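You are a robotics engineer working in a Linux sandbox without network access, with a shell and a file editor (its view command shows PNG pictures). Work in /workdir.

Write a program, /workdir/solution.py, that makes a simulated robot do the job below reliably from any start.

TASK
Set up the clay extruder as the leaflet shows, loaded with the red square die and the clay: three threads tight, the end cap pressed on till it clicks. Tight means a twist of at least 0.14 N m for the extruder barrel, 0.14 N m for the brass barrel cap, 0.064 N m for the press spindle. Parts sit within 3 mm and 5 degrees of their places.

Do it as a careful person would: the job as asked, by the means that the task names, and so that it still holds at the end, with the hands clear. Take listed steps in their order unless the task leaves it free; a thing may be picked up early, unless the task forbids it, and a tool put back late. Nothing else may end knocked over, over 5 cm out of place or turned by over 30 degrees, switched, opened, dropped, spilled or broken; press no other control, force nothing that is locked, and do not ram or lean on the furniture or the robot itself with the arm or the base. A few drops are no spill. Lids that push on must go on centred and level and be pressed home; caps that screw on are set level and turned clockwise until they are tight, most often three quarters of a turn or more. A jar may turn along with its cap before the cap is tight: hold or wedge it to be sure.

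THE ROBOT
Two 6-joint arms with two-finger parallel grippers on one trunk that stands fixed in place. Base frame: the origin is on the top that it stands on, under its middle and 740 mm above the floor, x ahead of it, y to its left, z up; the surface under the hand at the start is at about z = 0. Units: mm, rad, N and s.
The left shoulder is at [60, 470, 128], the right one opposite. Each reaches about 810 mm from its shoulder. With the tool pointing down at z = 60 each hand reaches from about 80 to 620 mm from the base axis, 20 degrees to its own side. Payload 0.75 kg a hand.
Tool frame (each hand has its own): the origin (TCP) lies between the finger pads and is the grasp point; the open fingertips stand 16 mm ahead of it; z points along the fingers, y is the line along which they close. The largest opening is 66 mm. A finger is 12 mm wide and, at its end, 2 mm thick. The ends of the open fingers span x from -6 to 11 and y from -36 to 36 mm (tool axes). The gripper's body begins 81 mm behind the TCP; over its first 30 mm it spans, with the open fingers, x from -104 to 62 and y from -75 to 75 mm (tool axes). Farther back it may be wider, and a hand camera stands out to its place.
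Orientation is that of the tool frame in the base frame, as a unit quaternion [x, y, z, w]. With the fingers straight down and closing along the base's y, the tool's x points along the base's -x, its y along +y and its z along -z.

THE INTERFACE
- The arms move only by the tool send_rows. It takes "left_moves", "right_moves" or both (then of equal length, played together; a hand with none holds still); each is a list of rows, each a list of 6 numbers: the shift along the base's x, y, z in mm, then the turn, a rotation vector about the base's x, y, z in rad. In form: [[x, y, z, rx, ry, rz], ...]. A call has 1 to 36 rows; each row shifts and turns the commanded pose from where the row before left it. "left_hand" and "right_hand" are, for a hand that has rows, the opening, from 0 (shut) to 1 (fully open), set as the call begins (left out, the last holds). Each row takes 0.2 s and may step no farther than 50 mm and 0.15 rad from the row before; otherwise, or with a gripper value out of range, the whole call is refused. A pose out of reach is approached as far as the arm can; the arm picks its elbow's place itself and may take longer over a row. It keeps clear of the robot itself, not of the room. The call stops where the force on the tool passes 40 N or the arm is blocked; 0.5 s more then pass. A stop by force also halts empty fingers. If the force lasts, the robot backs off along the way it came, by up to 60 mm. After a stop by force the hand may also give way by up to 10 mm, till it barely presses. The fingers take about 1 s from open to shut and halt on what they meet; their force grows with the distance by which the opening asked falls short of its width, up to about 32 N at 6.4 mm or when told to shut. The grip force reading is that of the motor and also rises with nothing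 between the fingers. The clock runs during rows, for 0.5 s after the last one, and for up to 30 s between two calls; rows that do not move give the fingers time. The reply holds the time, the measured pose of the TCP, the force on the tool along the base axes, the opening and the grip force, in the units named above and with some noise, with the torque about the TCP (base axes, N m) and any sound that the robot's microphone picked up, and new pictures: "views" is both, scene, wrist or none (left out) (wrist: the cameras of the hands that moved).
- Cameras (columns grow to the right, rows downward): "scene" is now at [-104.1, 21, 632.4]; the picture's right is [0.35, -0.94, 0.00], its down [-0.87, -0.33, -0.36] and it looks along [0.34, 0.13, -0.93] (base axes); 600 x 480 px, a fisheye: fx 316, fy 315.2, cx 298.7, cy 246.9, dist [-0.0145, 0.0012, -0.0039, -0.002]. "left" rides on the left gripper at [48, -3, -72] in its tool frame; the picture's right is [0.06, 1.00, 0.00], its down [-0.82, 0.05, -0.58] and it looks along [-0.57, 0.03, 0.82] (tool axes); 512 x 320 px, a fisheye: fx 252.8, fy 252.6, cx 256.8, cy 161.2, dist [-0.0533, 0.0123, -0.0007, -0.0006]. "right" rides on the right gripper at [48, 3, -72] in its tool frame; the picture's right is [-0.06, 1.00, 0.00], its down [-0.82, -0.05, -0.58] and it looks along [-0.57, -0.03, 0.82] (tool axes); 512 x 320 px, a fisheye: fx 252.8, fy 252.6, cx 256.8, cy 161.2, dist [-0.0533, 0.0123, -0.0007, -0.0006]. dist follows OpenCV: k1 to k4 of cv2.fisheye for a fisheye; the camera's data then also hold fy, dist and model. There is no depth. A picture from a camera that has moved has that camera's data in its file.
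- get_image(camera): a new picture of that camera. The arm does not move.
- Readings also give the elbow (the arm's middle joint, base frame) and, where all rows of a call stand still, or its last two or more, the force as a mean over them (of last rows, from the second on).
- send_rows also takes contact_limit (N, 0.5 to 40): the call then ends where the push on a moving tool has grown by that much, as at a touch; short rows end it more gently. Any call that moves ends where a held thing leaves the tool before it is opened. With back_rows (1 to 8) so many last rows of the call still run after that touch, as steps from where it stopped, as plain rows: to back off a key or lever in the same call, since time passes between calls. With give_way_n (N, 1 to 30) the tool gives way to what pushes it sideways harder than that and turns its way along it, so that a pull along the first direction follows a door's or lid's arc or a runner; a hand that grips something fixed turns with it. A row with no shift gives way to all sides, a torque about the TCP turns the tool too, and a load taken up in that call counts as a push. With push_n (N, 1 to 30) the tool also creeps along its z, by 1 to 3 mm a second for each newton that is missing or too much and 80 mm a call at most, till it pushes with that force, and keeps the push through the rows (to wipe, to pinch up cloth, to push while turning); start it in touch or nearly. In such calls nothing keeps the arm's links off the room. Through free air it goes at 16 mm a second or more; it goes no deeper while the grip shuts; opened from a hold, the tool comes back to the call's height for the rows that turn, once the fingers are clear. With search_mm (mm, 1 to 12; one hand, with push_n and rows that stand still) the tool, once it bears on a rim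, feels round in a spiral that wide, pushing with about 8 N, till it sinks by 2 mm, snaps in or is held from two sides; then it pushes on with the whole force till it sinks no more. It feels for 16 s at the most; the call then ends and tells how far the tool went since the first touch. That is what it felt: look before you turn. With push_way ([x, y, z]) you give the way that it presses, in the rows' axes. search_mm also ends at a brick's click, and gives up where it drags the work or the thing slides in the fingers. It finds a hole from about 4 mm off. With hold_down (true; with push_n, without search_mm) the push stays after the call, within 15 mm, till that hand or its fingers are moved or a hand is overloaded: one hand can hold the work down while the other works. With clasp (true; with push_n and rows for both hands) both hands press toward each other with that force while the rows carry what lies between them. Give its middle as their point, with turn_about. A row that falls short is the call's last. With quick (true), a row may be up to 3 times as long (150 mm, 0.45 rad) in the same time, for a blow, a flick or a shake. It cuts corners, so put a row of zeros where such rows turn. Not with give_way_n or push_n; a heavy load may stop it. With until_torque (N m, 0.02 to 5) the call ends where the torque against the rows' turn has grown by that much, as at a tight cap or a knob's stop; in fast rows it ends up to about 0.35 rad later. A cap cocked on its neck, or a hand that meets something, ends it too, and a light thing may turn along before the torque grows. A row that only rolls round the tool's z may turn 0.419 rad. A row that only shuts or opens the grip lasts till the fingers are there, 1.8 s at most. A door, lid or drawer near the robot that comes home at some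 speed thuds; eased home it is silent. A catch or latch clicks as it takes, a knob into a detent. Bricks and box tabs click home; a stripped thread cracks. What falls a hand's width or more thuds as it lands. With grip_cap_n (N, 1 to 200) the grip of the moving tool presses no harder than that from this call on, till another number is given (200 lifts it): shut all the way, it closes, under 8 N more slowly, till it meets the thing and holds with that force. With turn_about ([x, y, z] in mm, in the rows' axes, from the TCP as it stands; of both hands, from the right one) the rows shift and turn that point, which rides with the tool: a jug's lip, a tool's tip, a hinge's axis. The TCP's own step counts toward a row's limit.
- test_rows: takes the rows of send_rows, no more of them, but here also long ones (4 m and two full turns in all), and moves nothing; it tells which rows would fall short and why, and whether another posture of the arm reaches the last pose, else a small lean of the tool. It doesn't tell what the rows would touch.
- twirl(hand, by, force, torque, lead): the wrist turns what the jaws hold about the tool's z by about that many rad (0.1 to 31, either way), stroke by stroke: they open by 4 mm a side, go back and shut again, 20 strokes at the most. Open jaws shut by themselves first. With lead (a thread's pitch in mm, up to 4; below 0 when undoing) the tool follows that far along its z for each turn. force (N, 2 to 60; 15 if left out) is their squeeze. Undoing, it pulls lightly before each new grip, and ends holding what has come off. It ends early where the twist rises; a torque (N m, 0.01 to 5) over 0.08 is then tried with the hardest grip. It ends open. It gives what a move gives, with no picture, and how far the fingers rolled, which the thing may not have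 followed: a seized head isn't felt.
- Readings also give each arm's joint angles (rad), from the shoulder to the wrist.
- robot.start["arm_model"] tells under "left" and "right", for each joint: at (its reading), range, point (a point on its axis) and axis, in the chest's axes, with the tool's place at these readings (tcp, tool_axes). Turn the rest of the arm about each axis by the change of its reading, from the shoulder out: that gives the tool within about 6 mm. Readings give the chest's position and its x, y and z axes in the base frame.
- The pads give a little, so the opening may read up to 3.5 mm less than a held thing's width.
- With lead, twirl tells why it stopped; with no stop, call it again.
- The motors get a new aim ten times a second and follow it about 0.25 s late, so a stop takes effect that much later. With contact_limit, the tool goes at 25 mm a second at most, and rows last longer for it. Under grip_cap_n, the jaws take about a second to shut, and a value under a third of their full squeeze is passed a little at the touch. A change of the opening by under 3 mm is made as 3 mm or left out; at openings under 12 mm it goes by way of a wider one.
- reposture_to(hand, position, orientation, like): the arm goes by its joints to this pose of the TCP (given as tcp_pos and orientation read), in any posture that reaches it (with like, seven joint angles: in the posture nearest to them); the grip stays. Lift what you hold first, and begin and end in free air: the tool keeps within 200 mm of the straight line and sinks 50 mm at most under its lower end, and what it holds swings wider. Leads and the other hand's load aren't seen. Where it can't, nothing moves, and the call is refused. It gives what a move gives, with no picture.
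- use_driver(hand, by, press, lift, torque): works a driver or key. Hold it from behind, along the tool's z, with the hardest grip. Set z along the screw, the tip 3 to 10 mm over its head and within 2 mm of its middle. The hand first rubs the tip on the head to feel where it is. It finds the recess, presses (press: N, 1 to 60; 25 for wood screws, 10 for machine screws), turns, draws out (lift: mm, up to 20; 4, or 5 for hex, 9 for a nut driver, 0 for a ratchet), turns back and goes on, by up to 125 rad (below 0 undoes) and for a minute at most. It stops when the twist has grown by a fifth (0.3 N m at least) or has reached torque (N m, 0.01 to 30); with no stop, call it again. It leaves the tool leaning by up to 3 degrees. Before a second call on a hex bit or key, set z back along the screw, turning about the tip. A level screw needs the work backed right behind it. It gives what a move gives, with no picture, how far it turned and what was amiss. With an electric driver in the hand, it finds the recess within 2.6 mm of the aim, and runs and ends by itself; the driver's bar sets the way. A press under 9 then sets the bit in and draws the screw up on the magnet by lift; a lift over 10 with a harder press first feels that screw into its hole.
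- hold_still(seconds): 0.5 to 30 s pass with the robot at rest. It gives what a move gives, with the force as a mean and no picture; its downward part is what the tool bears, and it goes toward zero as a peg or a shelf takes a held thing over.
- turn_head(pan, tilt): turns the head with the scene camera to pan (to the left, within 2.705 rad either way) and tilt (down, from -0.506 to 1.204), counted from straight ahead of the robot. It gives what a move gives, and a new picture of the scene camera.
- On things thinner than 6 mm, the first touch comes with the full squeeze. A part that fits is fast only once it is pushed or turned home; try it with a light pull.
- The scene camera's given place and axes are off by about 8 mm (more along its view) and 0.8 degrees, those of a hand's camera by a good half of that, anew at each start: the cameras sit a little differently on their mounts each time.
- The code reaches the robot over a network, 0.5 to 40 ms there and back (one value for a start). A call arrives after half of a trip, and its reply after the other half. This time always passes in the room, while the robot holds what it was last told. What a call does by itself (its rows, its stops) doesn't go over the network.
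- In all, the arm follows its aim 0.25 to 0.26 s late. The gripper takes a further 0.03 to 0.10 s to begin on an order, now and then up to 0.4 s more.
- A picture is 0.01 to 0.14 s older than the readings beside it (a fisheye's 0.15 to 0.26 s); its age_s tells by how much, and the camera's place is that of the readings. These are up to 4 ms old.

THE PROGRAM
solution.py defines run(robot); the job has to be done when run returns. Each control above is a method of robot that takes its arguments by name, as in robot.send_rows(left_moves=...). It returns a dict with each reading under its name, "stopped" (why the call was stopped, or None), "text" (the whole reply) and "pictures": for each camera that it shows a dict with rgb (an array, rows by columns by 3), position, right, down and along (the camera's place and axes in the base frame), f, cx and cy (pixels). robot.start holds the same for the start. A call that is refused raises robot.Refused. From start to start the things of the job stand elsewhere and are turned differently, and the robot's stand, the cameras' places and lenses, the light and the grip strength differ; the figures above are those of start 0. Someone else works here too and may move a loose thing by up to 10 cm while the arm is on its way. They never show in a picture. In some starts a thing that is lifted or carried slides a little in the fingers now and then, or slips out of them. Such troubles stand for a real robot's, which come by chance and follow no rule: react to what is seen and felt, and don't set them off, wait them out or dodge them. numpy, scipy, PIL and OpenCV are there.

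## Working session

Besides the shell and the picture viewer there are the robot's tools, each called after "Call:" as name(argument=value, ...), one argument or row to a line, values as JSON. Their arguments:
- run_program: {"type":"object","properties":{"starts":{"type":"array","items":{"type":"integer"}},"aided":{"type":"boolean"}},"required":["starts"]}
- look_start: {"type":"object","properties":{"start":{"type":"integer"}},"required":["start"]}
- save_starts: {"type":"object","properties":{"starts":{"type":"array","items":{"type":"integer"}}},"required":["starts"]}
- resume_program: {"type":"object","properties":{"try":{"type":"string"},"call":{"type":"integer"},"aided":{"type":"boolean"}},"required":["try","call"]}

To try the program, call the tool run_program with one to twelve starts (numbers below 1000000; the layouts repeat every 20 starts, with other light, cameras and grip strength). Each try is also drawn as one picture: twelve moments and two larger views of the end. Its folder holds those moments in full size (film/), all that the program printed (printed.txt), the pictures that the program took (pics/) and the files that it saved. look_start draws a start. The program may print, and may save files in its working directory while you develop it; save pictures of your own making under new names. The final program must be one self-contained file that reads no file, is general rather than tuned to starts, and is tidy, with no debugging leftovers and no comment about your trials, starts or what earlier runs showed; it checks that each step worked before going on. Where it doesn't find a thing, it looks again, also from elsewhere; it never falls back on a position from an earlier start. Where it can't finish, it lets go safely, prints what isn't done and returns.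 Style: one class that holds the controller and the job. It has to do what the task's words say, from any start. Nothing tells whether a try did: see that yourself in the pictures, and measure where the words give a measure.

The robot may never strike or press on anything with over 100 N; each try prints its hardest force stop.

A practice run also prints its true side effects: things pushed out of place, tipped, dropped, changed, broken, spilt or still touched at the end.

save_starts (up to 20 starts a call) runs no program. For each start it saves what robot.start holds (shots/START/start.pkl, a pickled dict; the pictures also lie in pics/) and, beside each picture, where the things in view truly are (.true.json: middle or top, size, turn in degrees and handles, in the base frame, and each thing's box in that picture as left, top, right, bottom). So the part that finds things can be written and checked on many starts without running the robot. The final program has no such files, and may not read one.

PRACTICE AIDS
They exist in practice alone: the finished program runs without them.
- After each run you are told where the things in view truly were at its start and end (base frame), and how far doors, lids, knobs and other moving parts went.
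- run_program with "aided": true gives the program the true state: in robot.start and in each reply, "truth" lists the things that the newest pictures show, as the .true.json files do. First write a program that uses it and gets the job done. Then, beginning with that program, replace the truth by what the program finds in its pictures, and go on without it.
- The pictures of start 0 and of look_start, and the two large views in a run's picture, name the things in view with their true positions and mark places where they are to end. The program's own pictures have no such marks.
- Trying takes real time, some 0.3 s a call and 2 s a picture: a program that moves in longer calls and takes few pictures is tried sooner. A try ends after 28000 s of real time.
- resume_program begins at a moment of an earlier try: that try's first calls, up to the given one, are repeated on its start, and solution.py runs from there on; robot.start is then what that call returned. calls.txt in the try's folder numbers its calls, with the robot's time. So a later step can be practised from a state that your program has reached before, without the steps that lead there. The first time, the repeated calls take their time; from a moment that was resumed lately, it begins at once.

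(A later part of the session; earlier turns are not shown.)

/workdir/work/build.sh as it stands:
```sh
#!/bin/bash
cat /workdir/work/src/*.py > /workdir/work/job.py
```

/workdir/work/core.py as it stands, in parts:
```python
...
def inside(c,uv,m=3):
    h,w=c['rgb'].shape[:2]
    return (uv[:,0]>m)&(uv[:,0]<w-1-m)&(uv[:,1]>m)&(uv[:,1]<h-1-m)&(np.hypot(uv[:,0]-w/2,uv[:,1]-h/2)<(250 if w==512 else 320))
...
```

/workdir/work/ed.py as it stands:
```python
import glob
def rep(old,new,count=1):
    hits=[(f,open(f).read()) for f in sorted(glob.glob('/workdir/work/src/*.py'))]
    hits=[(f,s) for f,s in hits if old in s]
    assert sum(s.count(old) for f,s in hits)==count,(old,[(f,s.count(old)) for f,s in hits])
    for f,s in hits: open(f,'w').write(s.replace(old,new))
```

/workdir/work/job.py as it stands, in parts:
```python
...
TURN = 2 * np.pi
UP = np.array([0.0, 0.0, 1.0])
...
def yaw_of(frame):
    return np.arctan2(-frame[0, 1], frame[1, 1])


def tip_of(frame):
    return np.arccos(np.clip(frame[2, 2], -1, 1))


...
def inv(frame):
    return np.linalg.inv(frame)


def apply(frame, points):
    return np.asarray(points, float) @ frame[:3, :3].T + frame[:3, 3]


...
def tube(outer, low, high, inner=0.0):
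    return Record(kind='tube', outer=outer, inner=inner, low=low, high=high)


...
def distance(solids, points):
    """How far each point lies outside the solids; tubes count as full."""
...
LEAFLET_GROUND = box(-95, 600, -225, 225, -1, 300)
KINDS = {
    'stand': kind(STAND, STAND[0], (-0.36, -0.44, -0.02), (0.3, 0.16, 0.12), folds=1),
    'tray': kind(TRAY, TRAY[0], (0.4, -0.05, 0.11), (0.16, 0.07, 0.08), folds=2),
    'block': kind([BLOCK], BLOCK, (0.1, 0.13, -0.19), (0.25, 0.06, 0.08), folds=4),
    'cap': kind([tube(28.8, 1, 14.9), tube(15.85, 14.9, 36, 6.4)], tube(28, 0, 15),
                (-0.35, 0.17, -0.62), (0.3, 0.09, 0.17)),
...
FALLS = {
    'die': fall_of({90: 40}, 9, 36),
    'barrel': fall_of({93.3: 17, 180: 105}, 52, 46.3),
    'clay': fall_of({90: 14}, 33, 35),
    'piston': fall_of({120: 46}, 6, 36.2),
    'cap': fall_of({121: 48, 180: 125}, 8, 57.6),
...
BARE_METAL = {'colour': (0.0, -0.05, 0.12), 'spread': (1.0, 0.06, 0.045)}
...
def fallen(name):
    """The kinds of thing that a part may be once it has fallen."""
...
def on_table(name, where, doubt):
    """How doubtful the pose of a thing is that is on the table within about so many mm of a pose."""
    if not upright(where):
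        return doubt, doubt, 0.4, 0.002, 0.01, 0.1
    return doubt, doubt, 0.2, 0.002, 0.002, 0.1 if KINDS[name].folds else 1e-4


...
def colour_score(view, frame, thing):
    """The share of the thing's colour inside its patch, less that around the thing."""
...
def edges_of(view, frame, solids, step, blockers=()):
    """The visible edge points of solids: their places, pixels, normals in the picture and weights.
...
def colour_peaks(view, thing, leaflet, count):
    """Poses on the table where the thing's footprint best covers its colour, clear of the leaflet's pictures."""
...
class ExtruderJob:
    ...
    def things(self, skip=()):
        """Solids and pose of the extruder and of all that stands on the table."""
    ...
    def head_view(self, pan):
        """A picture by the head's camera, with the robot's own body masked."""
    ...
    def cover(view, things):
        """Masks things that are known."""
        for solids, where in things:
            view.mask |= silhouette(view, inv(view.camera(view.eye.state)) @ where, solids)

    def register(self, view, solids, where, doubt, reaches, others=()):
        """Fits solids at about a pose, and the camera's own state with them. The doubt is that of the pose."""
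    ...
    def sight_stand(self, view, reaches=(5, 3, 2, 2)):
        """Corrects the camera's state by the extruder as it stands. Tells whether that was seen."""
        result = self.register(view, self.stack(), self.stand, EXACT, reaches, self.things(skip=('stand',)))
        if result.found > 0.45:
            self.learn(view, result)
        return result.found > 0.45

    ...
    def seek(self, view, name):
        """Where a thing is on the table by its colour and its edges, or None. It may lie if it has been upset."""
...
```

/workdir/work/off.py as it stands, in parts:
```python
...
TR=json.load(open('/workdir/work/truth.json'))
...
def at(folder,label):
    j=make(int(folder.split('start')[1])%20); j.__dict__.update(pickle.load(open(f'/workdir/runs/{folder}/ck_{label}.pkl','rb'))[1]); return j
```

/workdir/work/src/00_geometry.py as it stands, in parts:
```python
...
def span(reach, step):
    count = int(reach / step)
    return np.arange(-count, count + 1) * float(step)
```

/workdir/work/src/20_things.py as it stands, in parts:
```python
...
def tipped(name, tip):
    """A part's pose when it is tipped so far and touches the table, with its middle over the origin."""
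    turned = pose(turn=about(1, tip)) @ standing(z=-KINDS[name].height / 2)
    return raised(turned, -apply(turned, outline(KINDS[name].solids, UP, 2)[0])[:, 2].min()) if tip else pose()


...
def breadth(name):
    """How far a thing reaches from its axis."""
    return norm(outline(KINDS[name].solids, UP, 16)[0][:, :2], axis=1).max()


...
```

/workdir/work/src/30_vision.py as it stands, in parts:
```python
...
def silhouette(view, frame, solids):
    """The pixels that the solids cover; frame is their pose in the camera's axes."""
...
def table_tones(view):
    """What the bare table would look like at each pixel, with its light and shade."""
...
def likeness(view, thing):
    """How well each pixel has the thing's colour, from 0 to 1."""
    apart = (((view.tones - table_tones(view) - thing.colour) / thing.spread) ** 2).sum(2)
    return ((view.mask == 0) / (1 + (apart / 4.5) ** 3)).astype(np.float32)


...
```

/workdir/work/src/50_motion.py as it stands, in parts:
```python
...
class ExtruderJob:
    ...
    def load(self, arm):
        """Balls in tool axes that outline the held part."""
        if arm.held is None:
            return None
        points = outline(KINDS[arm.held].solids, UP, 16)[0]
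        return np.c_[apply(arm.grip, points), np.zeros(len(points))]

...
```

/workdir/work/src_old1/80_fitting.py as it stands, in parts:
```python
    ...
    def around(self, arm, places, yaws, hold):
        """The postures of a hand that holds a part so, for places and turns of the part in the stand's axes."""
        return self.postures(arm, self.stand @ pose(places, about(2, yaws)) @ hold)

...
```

```bash
cd /workdir/work; export OMP_NUM_THREADS=1 OPENBLAS_NUM_THREADS=1; cat > t1.py <<'E'
from t_survey import *
f=[f for f in F if 'start13/' in f][0]; print(f); d=pickle.load(open(f,'rb'))
print(TR['13']['terracotta clay roll'], {k:v['centre'] for k,v in TR['13'].items()})
cv2.imwrite('a.png',d['pictures']['scene']['rgb'][:,:,::-1])
E
python t1.py; ls ../runs/032_start122/pics | grep scene; ls ../runs/032_start131/pics | grep scene;  ls ../runs/032_start129/pics | grep scene; ./sb 032 | head -60
```

```text
/workdir/runs/005_start13/scene.pkl
{'name': 'terracotta clay roll', 'centre': [403.0, 461.0, 25.0], 'size': [35.0, 35.0, 50.0], 'yaw': -6.0, 'tilt': 0, 'foot_top_z': [0.0, 50.0], 'box': [512, 111, 528, 137]} {'catch tray': [201.0, 178.0, 9.0], 'square die': [338.0, 277.0, 9.0], 'terracotta clay roll': [403.0, 461.0, 25.0], 'piston': [110.0, 263.0, 16.0], 'hand wheel': [239.0, -273.0, 7.0], 'extruder barrel': [301.0, 371.0, 44.0], 'brass barrel cap': [107.0, -174.0, 18.0], 'press spindle': [345.0, -29.0, 51.0], 'end cap': [285.0, -104.0, 8.0], 'spindle block': [345.0, -29.0, 16.0], 'round die': [200.0, 280.0, 9.0], 'leaflet': [566.0, 76.0, 133.0], 'triangle die': [200.0, 420.0, 9.0]}
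000_scene.json
000_scene.png
010_scene.json
010_scene.png
011_scene.json
011_scene.png
168_scene.json
168_scene.png
169_scene.json
169_scene.png
170_scene.json
170_scene.png
171_scene.json
171_scene.png
172_scene.json
172_scene.png
173_scene.json
173_scene.png
230_scene.json
230_scene.png
231_scene.json
231_scene.png
232_scene.json
232_scene.png
233_scene.json
233_scene.png
234_scene.json
234_scene.png
235_scene.json
235_scene.png
263_scene.json
263_scene.png
264_scene.json
264_scene.png
265_scene.json
265_scene.png
266_scene.json
266_scene.png
267_scene.json
267_scene.png
268_scene.json
268_scene.png
286_scene.json
286_scene.png
287_scene.json
287_scene.png
288_scene.json
288_scene.png
289_scene.json
289_scene.png
290_scene.json
290_scene.png
291_scene.json
291_scene.png
345_scene.json
345_scene.png
346_scene.json
346_scene.png
347_scene.json
347_scene.png
348_scene.json
348_scene.png
349_scene.json
349_scene.png
350_scene.json
350_scene.png
403_scene.json
403_scene.png
404_scene.json
404_scene.png
405_scene.json
405_scene.png
406_scene.json
406_scene.png
407_scene.json
407_scene.png
408_scene.json
408_scene.png
420_scene.json
420_scene.png
421_scene.json
421_scene.png
422_scene.json
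422_scene.png
423_scene.json
423_scene.png
424_scene.json
424_scene.png
425_scene.json
425_scene.png
477_scene.json
477_scene.png
478_scene.json
478_scene.png
479_scene.json
479_scene.png
480_scene.json
480_scene.png
481_scene.json
481_scene.png
482_scene.json
482_scene.png
534_scene.json
534_scene.png
535_scene.json
535_scene.png
536_scene.json
536_scene.png
537_scene.json
537_scene.png
538_scene.json
538_scene.png
539_scene.json
539_scene.png
591_scene.json
591_scene.png
592_scene.json
592_scene.png
593_scene.json
593_scene.png
594_scene.json
594_scene.png
595_scene.json
595_scene.png
596_scene.json
596_scene.png
647_scene.json
647_scene.png
648_scene.json
648_scene.png
649_scene.json
649_scene.png
650_scene.json
650_scene.png
651_scene.json
651_scene.png
652_scene.json
652_scene.png
703_scene.json
703_scene.png
704_scene.json
704_scene.png
705_scene.json
705_scene.png
706_scene.json
706_scene.png
707_scene.json
707_scene.png
708_scene.json
708_scene.png
759_scene.json
759_scene.png
760_scene.json
760_scene.png
761_scene.json
761_scene.png
762_scene.json
762_scene.png
763_scene.json
763_scene.png
764_scene.json
764_scene.png
000_scene.json
000_scene.png
010_scene.json
010_scene.png
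011_scene.json
011_scene.png
217_scene.json
217_scene.png
218_scene.json
218_scene.png
219_scene.json
219_scene.png
220_scene.json
220_scene.png
221_scene.json
221_scene.png
222_scene.json
222_scene.png
284_scene.json
284_scene.png
285_scene.json
285_scene.png
286_scene.json
286_scene.png
287_scene.json
287_scene.png
288_scene.json
288_scene.png
289_scene.json
289_scene.png
350_scene.json
350_scene.png
351_scene.json
351_scene.png
352_scene.json
352_scene.png
353_scene.json
353_scene.png
354_scene.json
354_scene.png
355_scene.json
355_scene.png
413_scene.json
413_scene.png
414_scene.json
414_scene.png
415_scene.json
415_scene.png
416_scene.json
416_scene.png
417_scene.json
417_scene.png
418_scene.json
418_scene.png
477_scene.json
477_scene.png
478_scene.json
478_scene.png
479_scene.json
479_scene.png
480_scene.json
480_scene.png
481_scene.json
481_scene.png
482_scene.json
482_scene.png
540_scene.json
540_scene.png
541_scene.json
541_scene.png
542_scene.json
542_scene.png
543_scene.json
543_scene.png
544_scene.json
544_scene.png
545_scene.json
545_scene.png
603_scene.json
603_scene.png
604_scene.json
604_scene.png
605_scene.json
605_scene.png
606_scene.json
606_scene.png
607_scene.json
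607_scene.png
608_scene.json
608_scene.png
666_scene.json
666_scene.png
667_scene.json
667_scene.png
668_scene.json
668_scene.png
669_scene.json
669_scene.png
670_scene.json
670_scene.png
671_scene.json
671_scene.png
728_scene.json
728_scene.png
729_scene.json
729_scene.png
730_scene.json
730_scene.png
731_scene.json
731_scene.png
732_scene.json
732_scene.png
733_scene.json
733_scene.png
790_scene.json
790_scene.png
791_scene.json
791_scene.png
792_scene.json
792_scene.png
793_scene.json
793_scene.png
794_scene.json
794_scene.png
795_scene.json
795_scene.png
852_scene.json
852_scene.png
853_scene.json
853_scene.png
854_scene.json
854_scene.png
855_scene.json
855_scene.png
856_scene.json
856_scene.png
857_scene.json
857_scene.png
914_scene.json
914_scene.png
915_scene.json
915_scene.png
916_scene.json
916_scene.png
917_scene.json
917_scene.png
918_scene.json
918_scene.png
919_scene.json
919_scene.png
976_scene.json
976_scene.png
977_scene.json
977_scene.png
978_scene.json
978_scene.png
979_scene.json
979_scene.png
980_scene.json
980_scene.png
981_scene.json
981_scene.png
000_scene.json
000_scene.png
010_scene.json
010_scene.png
011_scene.json
011_scene.png
1037_scene.json
1037_scene.png
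1038_scene.json
1038_scene.png
1095_scene.json
1095_scene.png
1096_scene.json
1096_scene.png
1153_scene.json
1153_scene.png
1154_scene.json
1154_scene.png
490_scene.json
490_scene.png
491_scene.json
491_scene.png
512_scene.json
512_scene.png
513_scene.json
513_scene.png
571_scene.json
571_scene.png
572_scene.json
572_scene.png
630_scene.json
630_scene.png
631_scene.json
631_scene.png
689_scene.json
689_scene.png
690_scene.json
690_scene.png
747_scene.json
747_scene.png
748_scene.json
748_scene.png
805_scene.json
805_scene.png
806_scene.json
806_scene.png
863_scene.json
863_scene.png
864_scene.json
864_scene.png
921_scene.json
921_scene.png
922_scene.json
922_scene.png
979_scene.json
979_scene.png
980_scene.json
980_scene.png
== 120
[212] (right hand): the held thing left the tool < adv pick rise glide
[589] the end cap does not go in < adv deliver install
(+1 repeats)
== 121
== 122
[134] (right hand): the held thing left the tool < adv deliver bring carry hover travel glide
[190] the barrel is not seen on the extruder < adv inspect
[221] the barrel is not where it was < adv pick take examine
[298] the barrel is not seen on the extruder < adv inspect
[370] the barrel is not where it was < adv pick take examine
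[425] the barrel is not seen on the extruder < adv inspect
== 123
== 124
== 125
[552] the end cap does not go in < adv deliver install
(+1 repeats)
== 126
[105] the die is not where it was < adv take examine
[155] the die is not where it was < adv pick take examine
[638] the wheel is not where it was < adv pick take examine
[676] the wheel does not go in < adv deliver install
(+1 repeats)
== 127
[418] (right hand): the held thing left the tool < adv pick rise glide
[472] the spindle is not seen on the extruder < adv inspect
(+12 repeats)
== 128
[507] the wheel does not go in < adv deliver install
[565] the end cap does not go in < adv deliver install
== 129
[433] the fingers did not close on the spindle < adv deliver install screw screw regrip close_on
[456] the spindle is not seen on the extruder < take_stock inspect
[513] the spindle is not seen on the extruder < adv inspect
(+11 repeats)
== 130
[63] the end cap is not seen in the fingers < adv set_aside carry check_grip check_grip
[66] the end cap is not seen in the fingers < take_stock free_hand set_aside carry check_grip check_grip
(+2 repeats)
== 131
[179] (left hand): the held thing left the tool < adv deliver bring carry hover travel glide
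[240] the barrel is not seen on the extruder < adv inspect
(+12 repeats)
```

View /workdir/work/a.png

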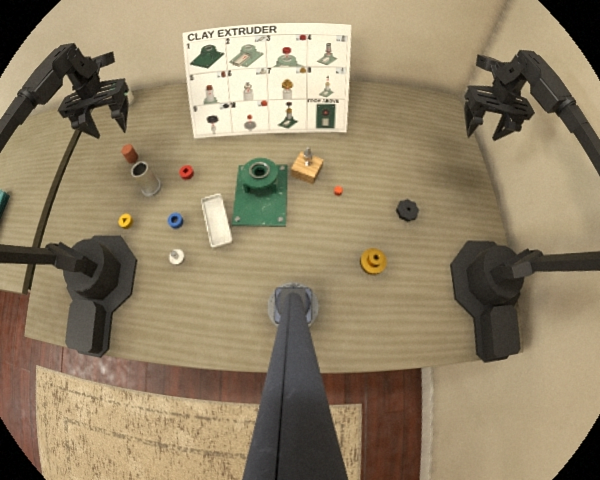

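```bash
cd /workdir/work; export OMP_NUM_THREADS=1 OPENBLAS_NUM_THREADS=1; cat ../runs/032_start122/pics/169_scene.json | head -c 700; echo; for s in 122 131 129; do ls ../runs/032_start$s | grep -v '^[of][0-9]' | tr '\n' ' '; echo; done; grep -E "barrel|spindle" ../runs/032_start122/*.txt -l
```

```text
{"position": [-99.2, -0.1, 629.2], "right": [-0.0002, -1.0, 0.0], "down": [-0.9325, 0.0002, -0.3611], "along": [0.3611, -0.0001, -0.9325], "f": 316.0, "cx": 298.7, "cy": 246.9, "fy": 315.2, "dist": [-0.0145, 0.0012, -0.0039, -0.002], "model": "fisheye", "age_s": 0.235}
calls.txt ck_116.pkl ck_176.pkl ck_217.pkl ck_232.pkl ck_284.pkl ck_339.pkl ck_364.pkl ck_39.pkl ck_411.pkl ck_466.pkl ck_521.pkl ck_576.pkl ck_631.pkl ck_686.pkl ck_70.pkl ck_741.pkl film film.png log.txt pics printed.txt solution.py 
calls.txt ck_111.pkl ck_136.pkl ck_161.pkl ck_224.pkl ck_284.pkl ck_345.pkl ck_39.pkl ck_405.pkl ck_466.pkl ck_527.pkl ck_588.pkl ck_649.pkl ck_710.pkl ck_75.pkl ck_771.pkl ck_832.pkl ck_893.pkl ck_954.pkl film film.png log.txt pics printed.txt solution.py 
calls.txt ck_1010.pkl ck_1067.pkl ck_1124.pkl ck_126.pkl ck_151.pkl ck_250.pkl ck_284.pkl ck_313.pkl ck_39.pkl ck_394.pkl ck_497.pkl ck_554.pkl ck_611.pkl ck_66.pkl ck_668.pkl ck_725.pkl ck_782.pkl ck_839.pkl ck_896.pkl ck_95.pkl ck_953.pkl film film.png log.txt pics printed.txt solution.py 
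../runs/032_start122/log.txt
../runs/032_start122/printed.txt
```

```bash
cd /workdir/work; export OMP_NUM_THREADS=1 OPENBLAS_NUM_THREADS=1; cat > t_lie.py <<'E'
from off import *
import job
def pic(folder,n):
    b=f'/workdir/runs/{folder}/pics/{n:03d}_scene'; d=json.load(open(b+'.json')); d['rgb']=cv2.imread(b+'.png')[:,:,::-1]; return d
class R:
    def __init__(s,j,p): s.j=j; s.p=p
    def turn_head(s,**k): return s.j.reply
    def get_image(s,**k): return {'pictures':{'scene':s.p}}
ims=[]
for folder,ck,ns,name in [('032_start122',176,(169,171,173),'barrel'),('032_start131',224,(218,220,222),'barrel'),('032_start129',497,(491,),'spindle')]:
  for n in ns:
    j=at(folder,ck); j.upset={name}; j.places.pop(name,None); j.robot=R(j,pic(folder,n)); t0=time.time()
    v=j.head_view(0); j.sight_stand(v,(3,2,2)); j.cover(v,j.things(skip=(name,'round die')))
    for thing in [KINDS[name]]+list(fallen(name)):
        for peak in colour_peaks(v,thing,j.leaflet,4):
            r=j.register(v,thing.solids,peak,on_table(name,peak,4),(4,3,2,2)); c=colour_score(v,r.frame,thing)
            if r.found+.6*c>.6: print('  ',round(np.degrees(tip_of(r.pose))),apply(r.pose,thing.height/2*UP),round(np.degrees(yaw_of(r.pose))),'found %.2f col %.2f'%(r.found,c))
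    t0=time.time(); w=j.seek(v,name); print(folder,n,None if w is None else (apply(w,KINDS[name].height/2*UP),round(np.degrees(tip_of(w))),round(np.degrees(yaw_of(w)))),'%.1fs'%(time.time()-t0))
    if w is not None:
        im=cv2.resize(j.robot.p['rgb'][:,:,::-1].copy(),None,fx=4,fy=4,interpolation=cv2.INTER_CUBIC); px=edges_of(v,inv(v.camera(j.head.state))@w,KINDS[name].solids,2)[1]
        for u,vv in (px+.5)*4: im[int(vv),int(u)]=(255,0,255)
        c=((px.mean(0)+.5)*4).astype(int); ims.append(im[c[1]-140:c[1]+140,c[0]-140:c[0]+140])
cv2.imwrite('a.png',np.hstack(ims))
E
python t_lie.py; grep -h "truth\|GRIP" ../runs/032_start122/log.txt | tail -n 2 | cut -c1-200
```

```text
   0 [-101.6 -463.8   44. ] 0 found 0.42 col 0.35
   93 [-129.1 -355.1   25.7] -1 found 0.35 col 0.44
   93 [-119.8 -354.7   25.9] -179 found 0.58 col 0.35
032_start122 169 (array([-119.8, -354.7,   25.9]), 93, -179) 1.4s
   0 [ -57.6 -372.7   44. ] 0 found 0.30 col 0.54
   0 [-59.5 387.6  44. ] 0 found 0.44 col 0.54
   93 [-133.7 -342.1   25.8] -1 found 0.41 col 0.49
   93 [-122.2 -341.7   25.8] -179 found 0.64 col 0.36
032_start122 171 (array([-122.2, -341.7,   25.8]), 93, -179) 1.5s
   0 [ -58.8 -381.1   44. ] 0 found 0.36 col 0.50
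   0 [ 440.5 -529.5   44. ] 0 found 0.28 col 0.59
   93 [-119.5 -369.3   25.8] -178 found 0.67 col 0.30
032_start122 173 (array([-119.5, -369.3,   25.8]), 93, -178) 1.4s
032_start131 218 None 1.4s
032_start131 220 None 1.4s
   0 [ -58.8 -383.    44. ] 0 found 0.31 col 0.50
   0 [-60.1 373.4  44. ] 0 found 0.30 col 0.52
032_start131 222 None 1.4s
   84 [ 145.5 -404.9   10. ] -52 found 0.33 col 0.54
032_start129 491 None 0.7s
[116] INSPECT die [ 0.4 -0.4  2.8] [ 0.5 -0.1 -1.5] truth ([351.0, -70.0, 69.0], 179.0, 0, [60.0, 78.0]) stand [354.8 -63. ]
[133]  GRIP barrel est-true [ 3.8  6.  -0.5] lean 0.4 true 1 at [-29.7 180.7  18.5]
```

View /workdir/work/a.png

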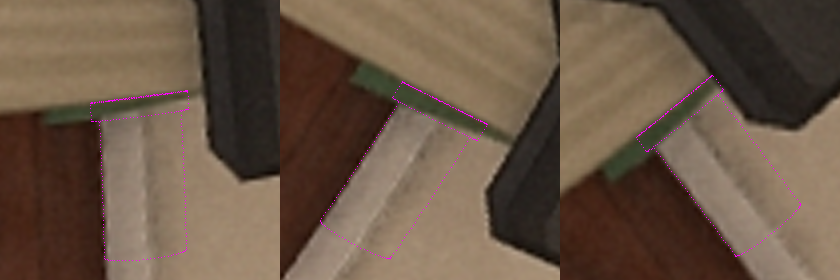

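```bash
cd /workdir/work; export OMP_NUM_THREADS=1 OPENBLAS_NUM_THREADS=1; cat > t1.py <<'E'
import cv2,numpy as np
ims=[cv2.resize(cv2.imread(f'/workdir/runs/032_start{s}/pics/{n}_scene.png')[60:330,130:490],None,fx=2,fy=2,interpolation=cv2.INTER_CUBIC) for s,n in((122,169),(131,218),(129,491))]
cv2.imwrite('a.png',np.vstack([np.hstack(ims[:2]),np.hstack([ims[2],0*ims[2]])]))
E
python t1.py
```

```text
(no output)
```

View /workdir/work/a.png

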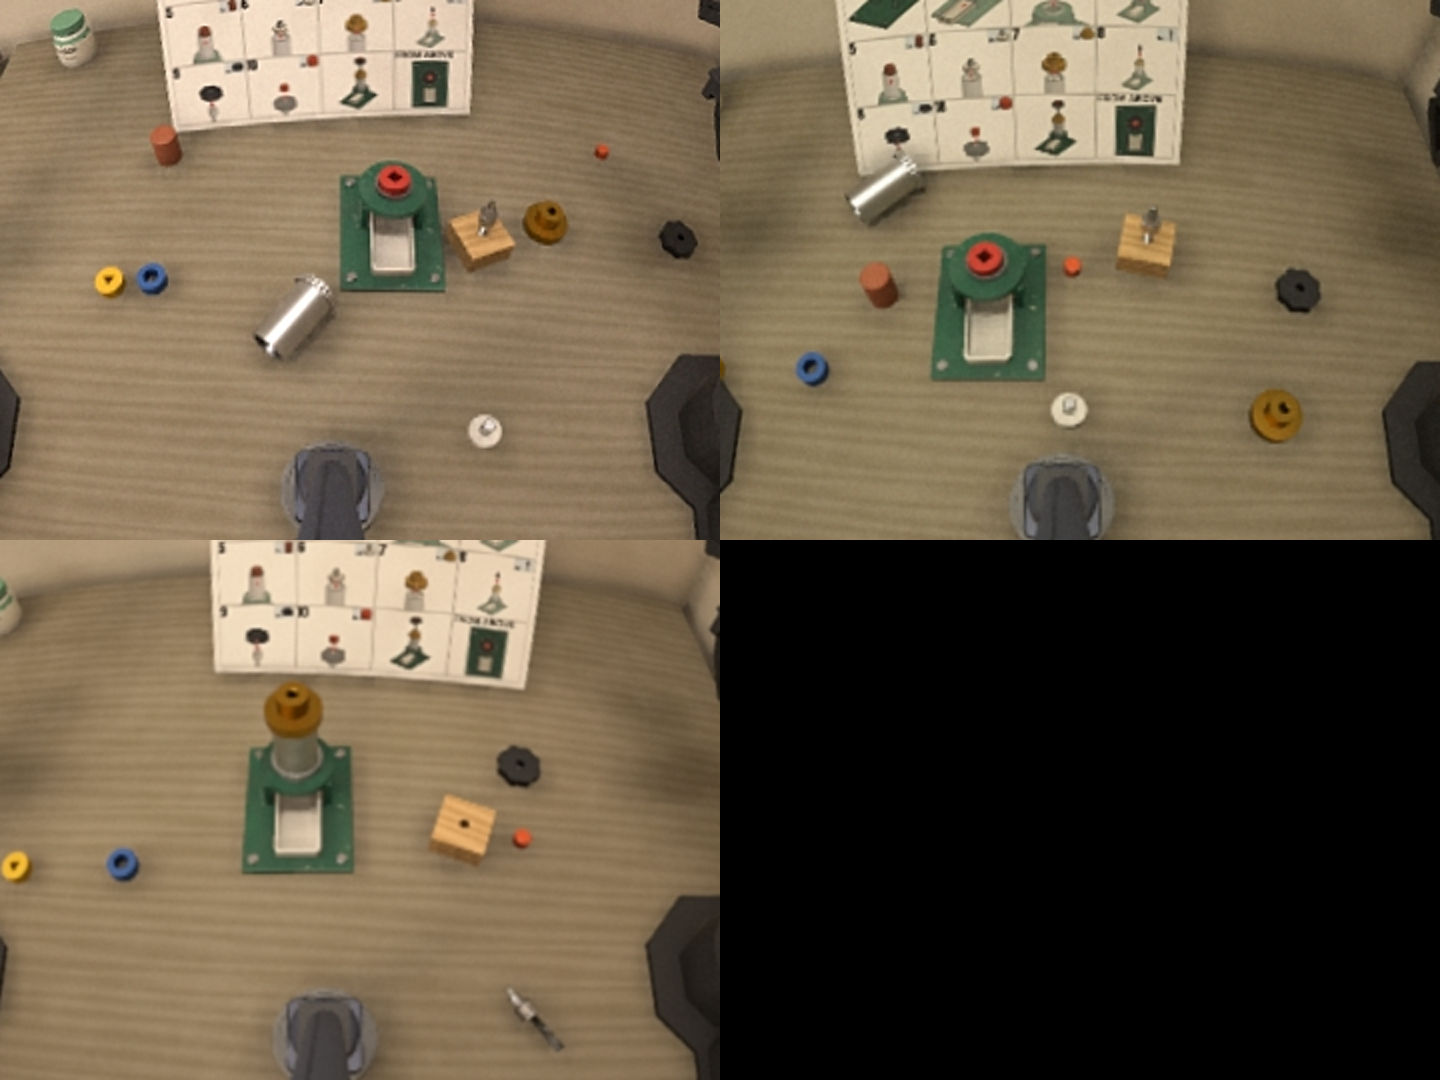

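```bash
cd /workdir/work; export OMP_NUM_THREADS=1 OPENBLAS_NUM_THREADS=1; cat > t1.py <<'E'
exec(open('t_lie.py').read().split('ims=[]')[0])
ims=[]
for folder,ck,n,name,c in [('032_start122',176,169,'barrel',(277,219)),('032_start131',224,218,'barrel',(212,155)),('032_start129',497,491,'spindle',(396,299))]:
    j=at(folder,ck); j.upset={name}; j.places.pop(name,None); j.robot=R(j,pic(folder,n))
    v=j.head_view(0); j.sight_stand(v,(3,2,2)); j.cover(v,j.things(skip=(name,'round die')))
    d=v.tones-table_tones(v); th=next(fallen(name)); L=likeness(v,th)
    a=np.clip(128+d*(150,600,600),0,255).astype(np.uint8)
    ims.append(np.vstack([(np.dstack([L]*3)*255).astype(np.uint8),np.hstack([cv2.resize(np.dstack([a[c[1]-33:c[1]+33,c[0]-33:c[0]+33,k]]*3),(200,200),interpolation=0) for k in range(3)])]))
cv2.imwrite('a.png',np.hstack(ims))
E
python t1.py
```

```text
(no output)
```

View /workdir/work/a.png

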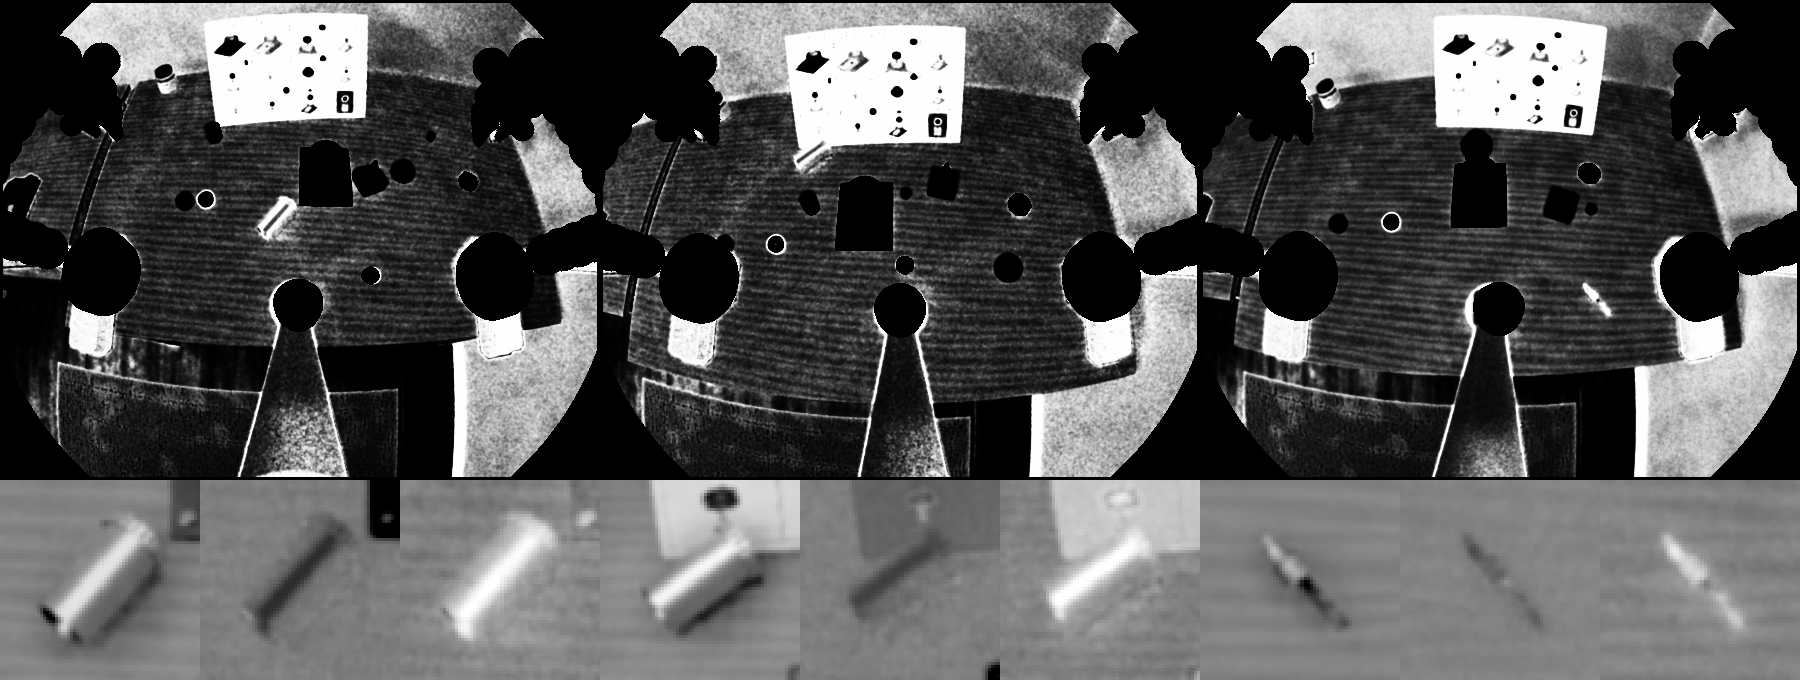

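```bash
cd /workdir/work; export OMP_NUM_THREADS=1 OPENBLAS_NUM_THREADS=1; cat > e2.py <<'E'
from ed import rep
rep("""BARE_METAL = {'colour': (0.0, -0.05, 0.12), 'spread': (1.0, 0.06, 0.045)}
""","""GLEAM, GLEAM_SPREAD = (0.1, -0.08, 0.16), (1.0, 0.07, 0.055)
""")
rep('''    """The kinds of thing that a part may be once it has fallen."""
    for tip in FALLS[name].leans if name in FALLS else ():
        thing = Record(**{**vars(KINDS[name]), **(BARE_METAL if name in ('barrel', 'spindle') else {})})
        thing.patch, thing.rest = thing.solids, tipped(name, tip)
        thing.level = apply(thing.rest, thing.height / 2 * UP)[2]
        if tip < 3:
            thing.yaws, thing.flips = span(TURN / 4, TURN / 36), [0.0, np.pi]
        yield thing
''','''    """The kinds of thing that a part may be once it has fallen. Lying steel mirrors the table but for a gleam."""
    for tip in FALLS[name].leans if name in FALLS else ():
        thing = Record(**{**vars(KINDS[name]), 'patch': KINDS[name].solids, 'rest': tipped(name, tip)})
        thing.level = apply(thing.rest, thing.height / 2 * UP)[2]
        if tip < 3:
            thing.yaws, thing.flips = span(TURN / 4, TURN / 36), [0.0, np.pi]
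        if name in ('barrel', 'spindle'):
            thing.patch, thing.colour, thing.spread = [tube(breadth(name) / 2, 0, thing.height)], GLEAM, GLEAM_SPREAD
        yield thing
''')
rep("np.arange(-130, 620, cell)","np.arange(-40, 620, cell)")
rep("[tube(100, 0, 60)])","[tube(108, 0, 60)])")
rep("silhouette(view, back, [tube(45, 0, 80)])","silhouette(view, back, [tube(52, 0, 80)])")
E
python e2.py; ./build.sh; sed -i 's/if r.found+.6\*c>.6:/if r.found+.6*c>.5:/' t_lie.py; python t_lie.py
```

```text
   0 [487.4 170.9  44. ] 0 found 0.29 col 0.41
   0 [405.5 525.1  44. ] 0 found 0.36 col 0.56
   0 [ 440.7 -538.5   44. ] 0 found 0.28 col 0.63
   0 [573.8 522.5  44. ] 0 found 0.29 col 0.51
   93 [513.9 188.1  25.9] -80 found 0.41 col 0.39
   93 [509.9 134.8  25.8] -84 found 0.48 col 0.35
   93 [511.  129.3  25.8] 84 found 0.30 col 0.36
   180 [500.8 208.7  44. ] 0 found 0.31 col 0.36
   180 [219.9  28.5  44. ] 0 found 0.28 col 0.38
032_start122 169 None 1.4s
   0 [420.4 531.4  44. ] 0 found 0.29 col 0.52
   0 [398.9 530.6  44. ] 0 found 0.31 col 0.52
   0 [145.4 528.7  44. ] 0 found 0.46 col 0.45
   93 [508.4 177.2  25.8] 83 found 0.31 col 0.34
   93 [517.2 139.   26. ] -79 found 0.65 col 0.32
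   93 [509.8 130.7  25.8] 85 found 0.33 col 0.36
   180 [154.6  62.4  44. ] 0 found 0.35 col 0.43
032_start122 171 (array([517.2, 139. ,  26. ]), 93, -79) 1.3s
   0 [ 440.5 -529.5   44. ] 0 found 0.28 col 0.59
   0 [557.8 521.7  44. ] 0 found 0.29 col 0.53
   0 [534.6 520.   44. ] 0 found 0.24 col 0.59
   93 [510.3 182.5  25.8] 82 found 0.28 col 0.42
   93 [509.2 131.7  25.8] -85 found 0.56 col 0.31
   180 [218.3  27.7  44. ] 0 found 0.29 col 0.37
032_start122 173 None 1.3s
   0 [307.9 196.7  44. ] 0 found 0.24 col 0.52
   0 [343.2 158.8  44. ] 0 found 0.33 col 0.46
   0 [312.1 188.9  44. ] 0 found 0.19 col 0.53
   0 [ 582.8 -194.2   44. ] 0 found 0.37 col 0.51
   93 [415.  213.2  25.8] -89 found 0.36 col 0.27
   93 [403.3 211.7  25.7] 96 found 0.41 col 0.24
   180 [ 426.6 -129.4   44. ] 0 found 0.25 col 0.45
032_start131 218 None 1.4s
   0 [306.3 199.8  44. ] 0 found 0.23 col 0.50
   0 [331.6 177.   44. ] 0 found 0.25 col 0.49
   0 [341.  161.4  44. ] 0 found 0.27 col 0.51
   93 [615.1 286.7  25.6] -170 found 0.33 col 0.30
   93 [402.8 218.3  25.7] 97 found 0.43 col 0.30
   180 [ 426.3 -126.6   44. ] 0 found 0.27 col 0.42
032_start131 220 None 1.5s
   0 [330.8 165.6  44. ] 0 found 0.25 col 0.52
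   0 [ 580.1 -192.2   44. ] 0 found 0.38 col 0.50
   93 [618.4 290.3  25.7] -174 found 0.39 col 0.21
   93 [430.1 213.4  25.9] -76 found 0.46 col 0.30
   93 [406.9 215.1  25.7] 92 found 0.47 col 0.26
   180 [ 425.9 -129.5   44. ] 0 found 0.29 col 0.43
   180 [416.7 232.   44. ] 0 found 0.26 col 0.41
032_start131 222 None 1.4s
   84 [496.5 122.9  10. ] -88 found 0.41 col 0.30
032_start129 491 None 0.7s
```

View /workdir/work/a.png

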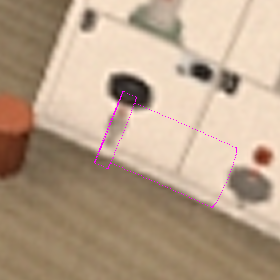

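```bash
cd /workdir/work; export OMP_NUM_THREADS=1 OPENBLAS_NUM_THREADS=1; cat > t1.py <<'E'
exec(open('t_lie.py').read().split('ims=[]')[0])
ims=[]
for folder,ck,n,name,c in [('032_start122',176,169,'barrel',(277,219)),('032_start131',224,218,'barrel',(212,155)),('032_start129',497,491,'spindle',(396,299))]:
    j=at(folder,ck); j.upset={name}; j.places.pop(name,None); j.robot=R(j,pic(folder,n))
    v=j.head_view(0); j.sight_stand(v,(3,2,2)); j.cover(v,j.things(skip=(name,'round die')))
    th=next(fallen(name)); L=likeness(v,th); print(folder,j.leaflet[:2,3],j.head.state)
    im=cv2.resize(j.robot.p['rgb'][:,:,::-1].copy(),None,fx=6,fy=6,interpolation=cv2.INTER_CUBIC); im2=im.copy(); im0=im.copy()
    for k,peak in enumerate(colour_peaks(v,th,j.leaflet,8)):
        r=j.register(v,th.solids,peak,on_table(name,peak,4),(4,3,2,2)); cs=colour_score(v,r.frame,th)
        print('  ',apply(peak,th.height/2*UP),round(np.degrees(yaw_of(peak))),'>',apply(r.pose,th.height/2*UP),round(np.degrees(yaw_of(r.pose))),'found %.2f col %.2f'%(r.found,cs))
        for u,vv in (edges_of(v,r.frame,th.solids,2)[1]+.5)*6: (im,im2)[k%2][int(vv)%2880,int(u)%3600]=(255,0,255)
    cut=lambda a:a[c[1]*6-200:c[1]*6+200,c[0]*6-200:c[0]*6+200]
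    ims.append(np.hstack([cut(im),cut(im2),cut(cv2.resize((np.dstack([L]*3)*255).astype(np.uint8),None,fx=6,fy=6))]))
cv2.imwrite('a.png',np.vstack(ims))
E
python t1.py
```

```text
032_start122 [618.  21.] [ -3.2   3.3 -24.2  -0.    0.   -0. ]
   [500.  182.5  25.7] -90 > [513.9 188.1  25.9] -80 found 0.41 col 0.39
   [500.  182.5  25.7] 90 > [509.2 177.   25.8] 81 found 0.27 col 0.36
   [502.5 132.5  25.7] -90 > [509.9 134.8  25.8] -84 found 0.48 col 0.35
   [502.5 132.5  25.7] 90 > [511.  129.3  25.8] 84 found 0.30 col 0.36
   [505.   87.5  25.7] -90 > [510.6  86.8  25.8] -86 found 0.46 col 0.33
   [505.   87.5  25.7] 90 > [511.8  86.6  25.8] 85 found 0.24 col 0.35
   [507.5  42.5  25.7] -90 > [509.   44.5  25.8] -91 found 0.48 col 0.29
   [507.5  42.5  25.7] 90 > [509.7  41.4  25.8] 86 found 0.38 col 0.29
032_start131 [526.  57.] [ 1.   0.7 -1.2  0.  -0.   0. ]
   [617.5 297.5  25.7] 0 > [614.9 287.9  25.7] -7 found 0.19 col 0.31
   [617.5 297.5  25.7] 180 > [617.9 286.1  25.7] -171 found 0.25 col 0.25
   [412.5 212.5  25.7] -90 > [415.  213.2  25.8] -89 found 0.36 col 0.27
   [412.5 212.5  25.7] 90 > [403.3 211.7  25.7] 96 found 0.41 col 0.24
   [572.5 295.   25.7] 10 > [573.9 280.2  25.7] 2 found 0.32 col 0.33
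   [572.5 295.   25.7] -170 > [574.5 282.8  25.7] -163 found 0.25 col 0.33
   [380.  245.   25.7] 0 > [389.  236.5  25.8] -5 found 0.37 col 0.43
   [380.  245.   25.7] 180 > [386.2 233.7  25.8] -173 found 0.27 col 0.35
032_start129 [580. -48.] [-0.7  1.3 -3.9  0.   0.  -0. ]
   [ 617.5 -282.5   10. ] 0 > [ 617.4 -287.7   10. ] -4 found 0.22 col 0.27
   [ 617.5 -282.5   10. ] 180 > [ 618.7 -282.4   10. ] 180 found 0.19 col 0.21
   [492.5 122.5  10. ] -90 > [496.5 122.9  10. ] -88 found 0.41 col 0.30
   [492.5 122.5  10. ] 90 > [483.8 122.2   9.9] 94 found 0.38 col -0.20
   [ 575. -280.   10.] -10 > [ 576.  -277.4   10. ] -8 found 0.31 col 0.33
   [ 575. -280.   10.] 170 > [ 574.2 -282.9   10. ] 172 found 0.29 col 0.09
   [490.  80.  10.] -90 > [481.4  80.2   9.9] -97 found 0.40 col -0.30
   [490.  80.  10.] 90 > [481.6  80.5   9.9] 93 found 0.39 col -0.31
```

View /workdir/work/a.png

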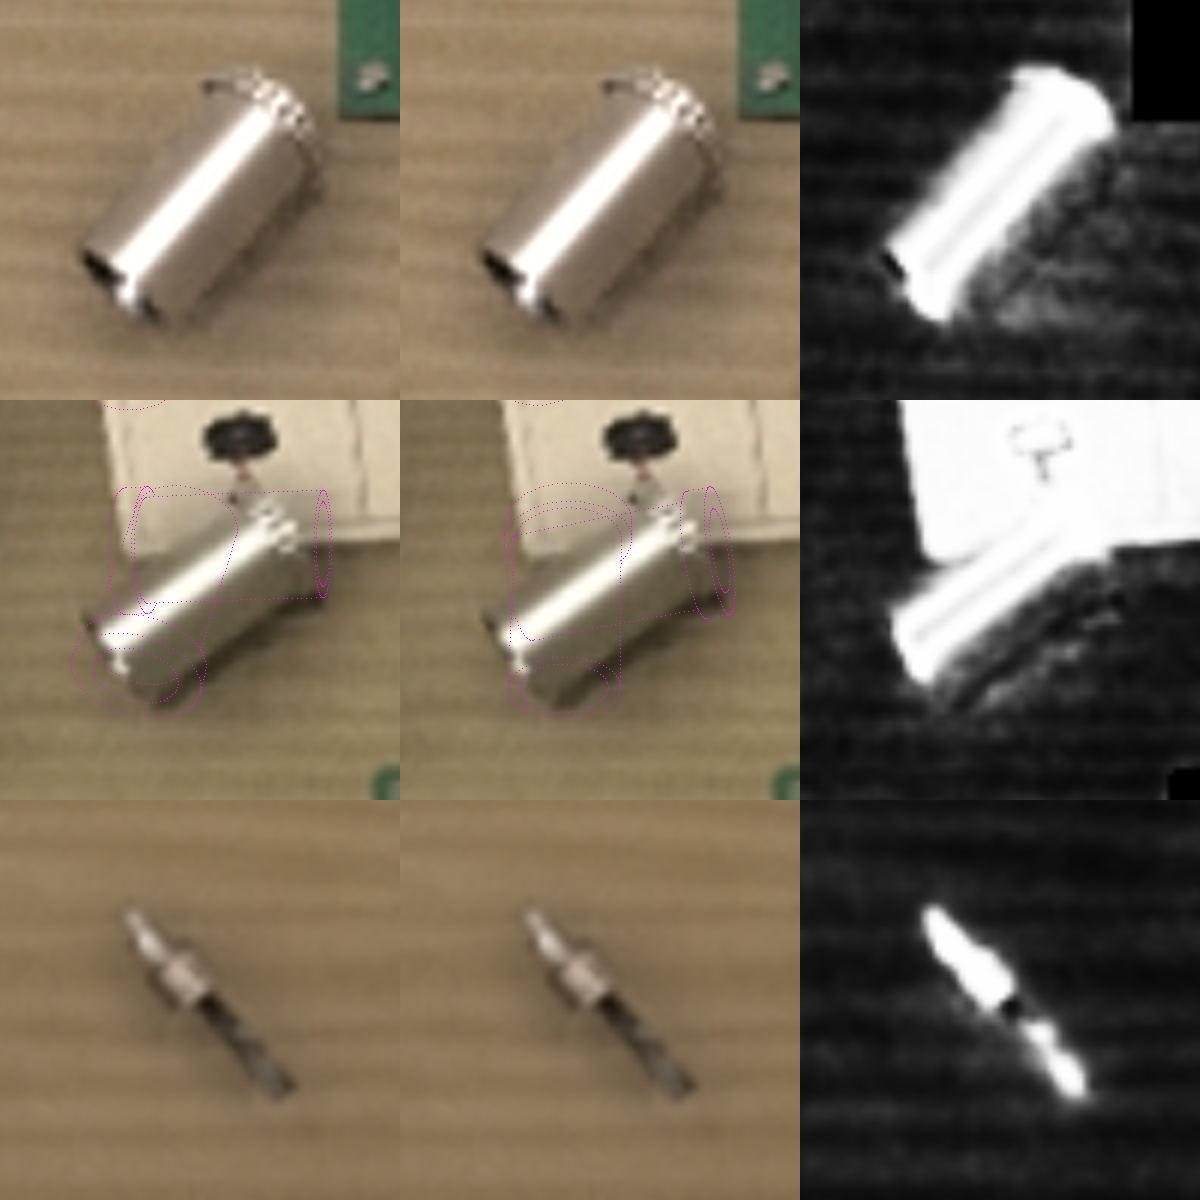

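```bash
cd /workdir/work; export OMP_NUM_THREADS=1 OPENBLAS_NUM_THREADS=1; cat > e3.py <<'E'
from ed import rep
rep("""    chart[distance([LEAFLET_GROUND], apply(inv(leaflet), ground)) < 0] = 0
""","")
rep("""    best, which = np.max(scores, 0), np.argmax(scores, 0)
""","""    best, which = np.max(scores, 0), np.argmax(scores, 0)
    best[distance([LEAFLET_GROUND], apply(inv(leaflet), ground)) < 5] = 0
""")
rep("inside / inside.sum() - 0.5 * around / around.sum()","inside / inside.sum() - 0.8 * around / around.sum()")
E
python e3.py; ./build.sh; python t1.py
```

```text
032_start122 [618.  21.] [ -3.2   3.3 -24.2  -0.    0.   -0. ]
   [207.5  47.5  25.7] -40 > [199.9  49.8  25.7] -45 found 0.48 col 0.71
   [207.5  47.5  25.7] 140 > [207.5  59.9  25.8] 134 found 0.38 col 0.49
   [497.5 187.5  25.7] -90 > [503.  194.9  25.9] -85 found 0.23 col 0.36
   [497.5 187.5  25.7] 90 > [509.1 184.8  25.8] 81 found 0.24 col 0.41
   [520.  -60.   25.7] -80 > [524.1 -54.6  25.8] -75 found 0.38 col 0.30
   [520.  -60.   25.7] 100 > [525.9 -63.   25.8] 96 found 0.43 col 0.30
   [ 525.  -142.5   25.7] -70 > [ 535.3 -137.7   25.8] -63 found 0.34 col 0.39
   [ 525.  -142.5   25.7] 110 > [ 536.5 -141.7   25.9] 99 found 0.49 col 0.38
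032_start131 [526.  57.] [ 1.   0.7 -1.2  0.  -0.   0. ]
   [390.  225.   25.7] -50 > [379.9 216.2  25.7] -62 found 0.55 col 0.27
   [390.  225.   25.7] 130 > [384.4 217.1  25.6] 140 found 0.63 col 0.28
   [585.  295.   25.7] 20 > [589.8 286.6  25.8] 18 found 0.36 col 0.30
   [585.  295.   25.7] -160 > [587.6 290.8  25.8] -157 found 0.24 col 0.30
   [427.5 -50.   25.7] 80 > [428.3 -42.9  25.8] 81 found 0.26 col 0.23
   [427.5 -50.   25.7] -100 > [436.7 -52.4  25.8] -92 found 0.30 col 0.38
   [ 430.  -112.5   25.7] -80 > [ 441.1 -109.7   25.8] -72 found 0.37 col 0.37
   [ 430.  -112.5   25.7] 100 > [ 439.9 -117.3   25.8] 90 found 0.51 col 0.33
032_start129 [580. -48.] [-0.7  1.3 -3.9  0.   0.  -0. ]
   [  22.5 -205.    10. ] 40 > [  22.5 -205.4   10. ] 41 found 0.84 col 0.55
   [  22.5 -205.    10. ] -140 > [  29.  -199.7   10. ] -141 found 0.67 col 0.50
   [-15.   57.5  10. ] 20 > [-14.2  51.9  10. ] 16 found 0.42 col 0.44
   [-15.   57.5  10. ] -160 > [-16.4  54.9  10. ] -157 found 0.31 col 0.36
   [ 595.  -282.5   10. ] -10 > [ 592.1 -293.4   10. ] -16 found 0.32 col -0.20
   [ 595.  -282.5   10. ] 170 > [ 593.9 -287.2   10. ] 173 found 0.28 col 0.10
   [-40.  577.5  10. ] -90 > [-39.5 577.3  10. ] -90 found 0.15 col 0.05
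   [-40.  577.5  10. ] 90 > [-38.  577.4  10. ] 88 found 0.16 col 0.04
```

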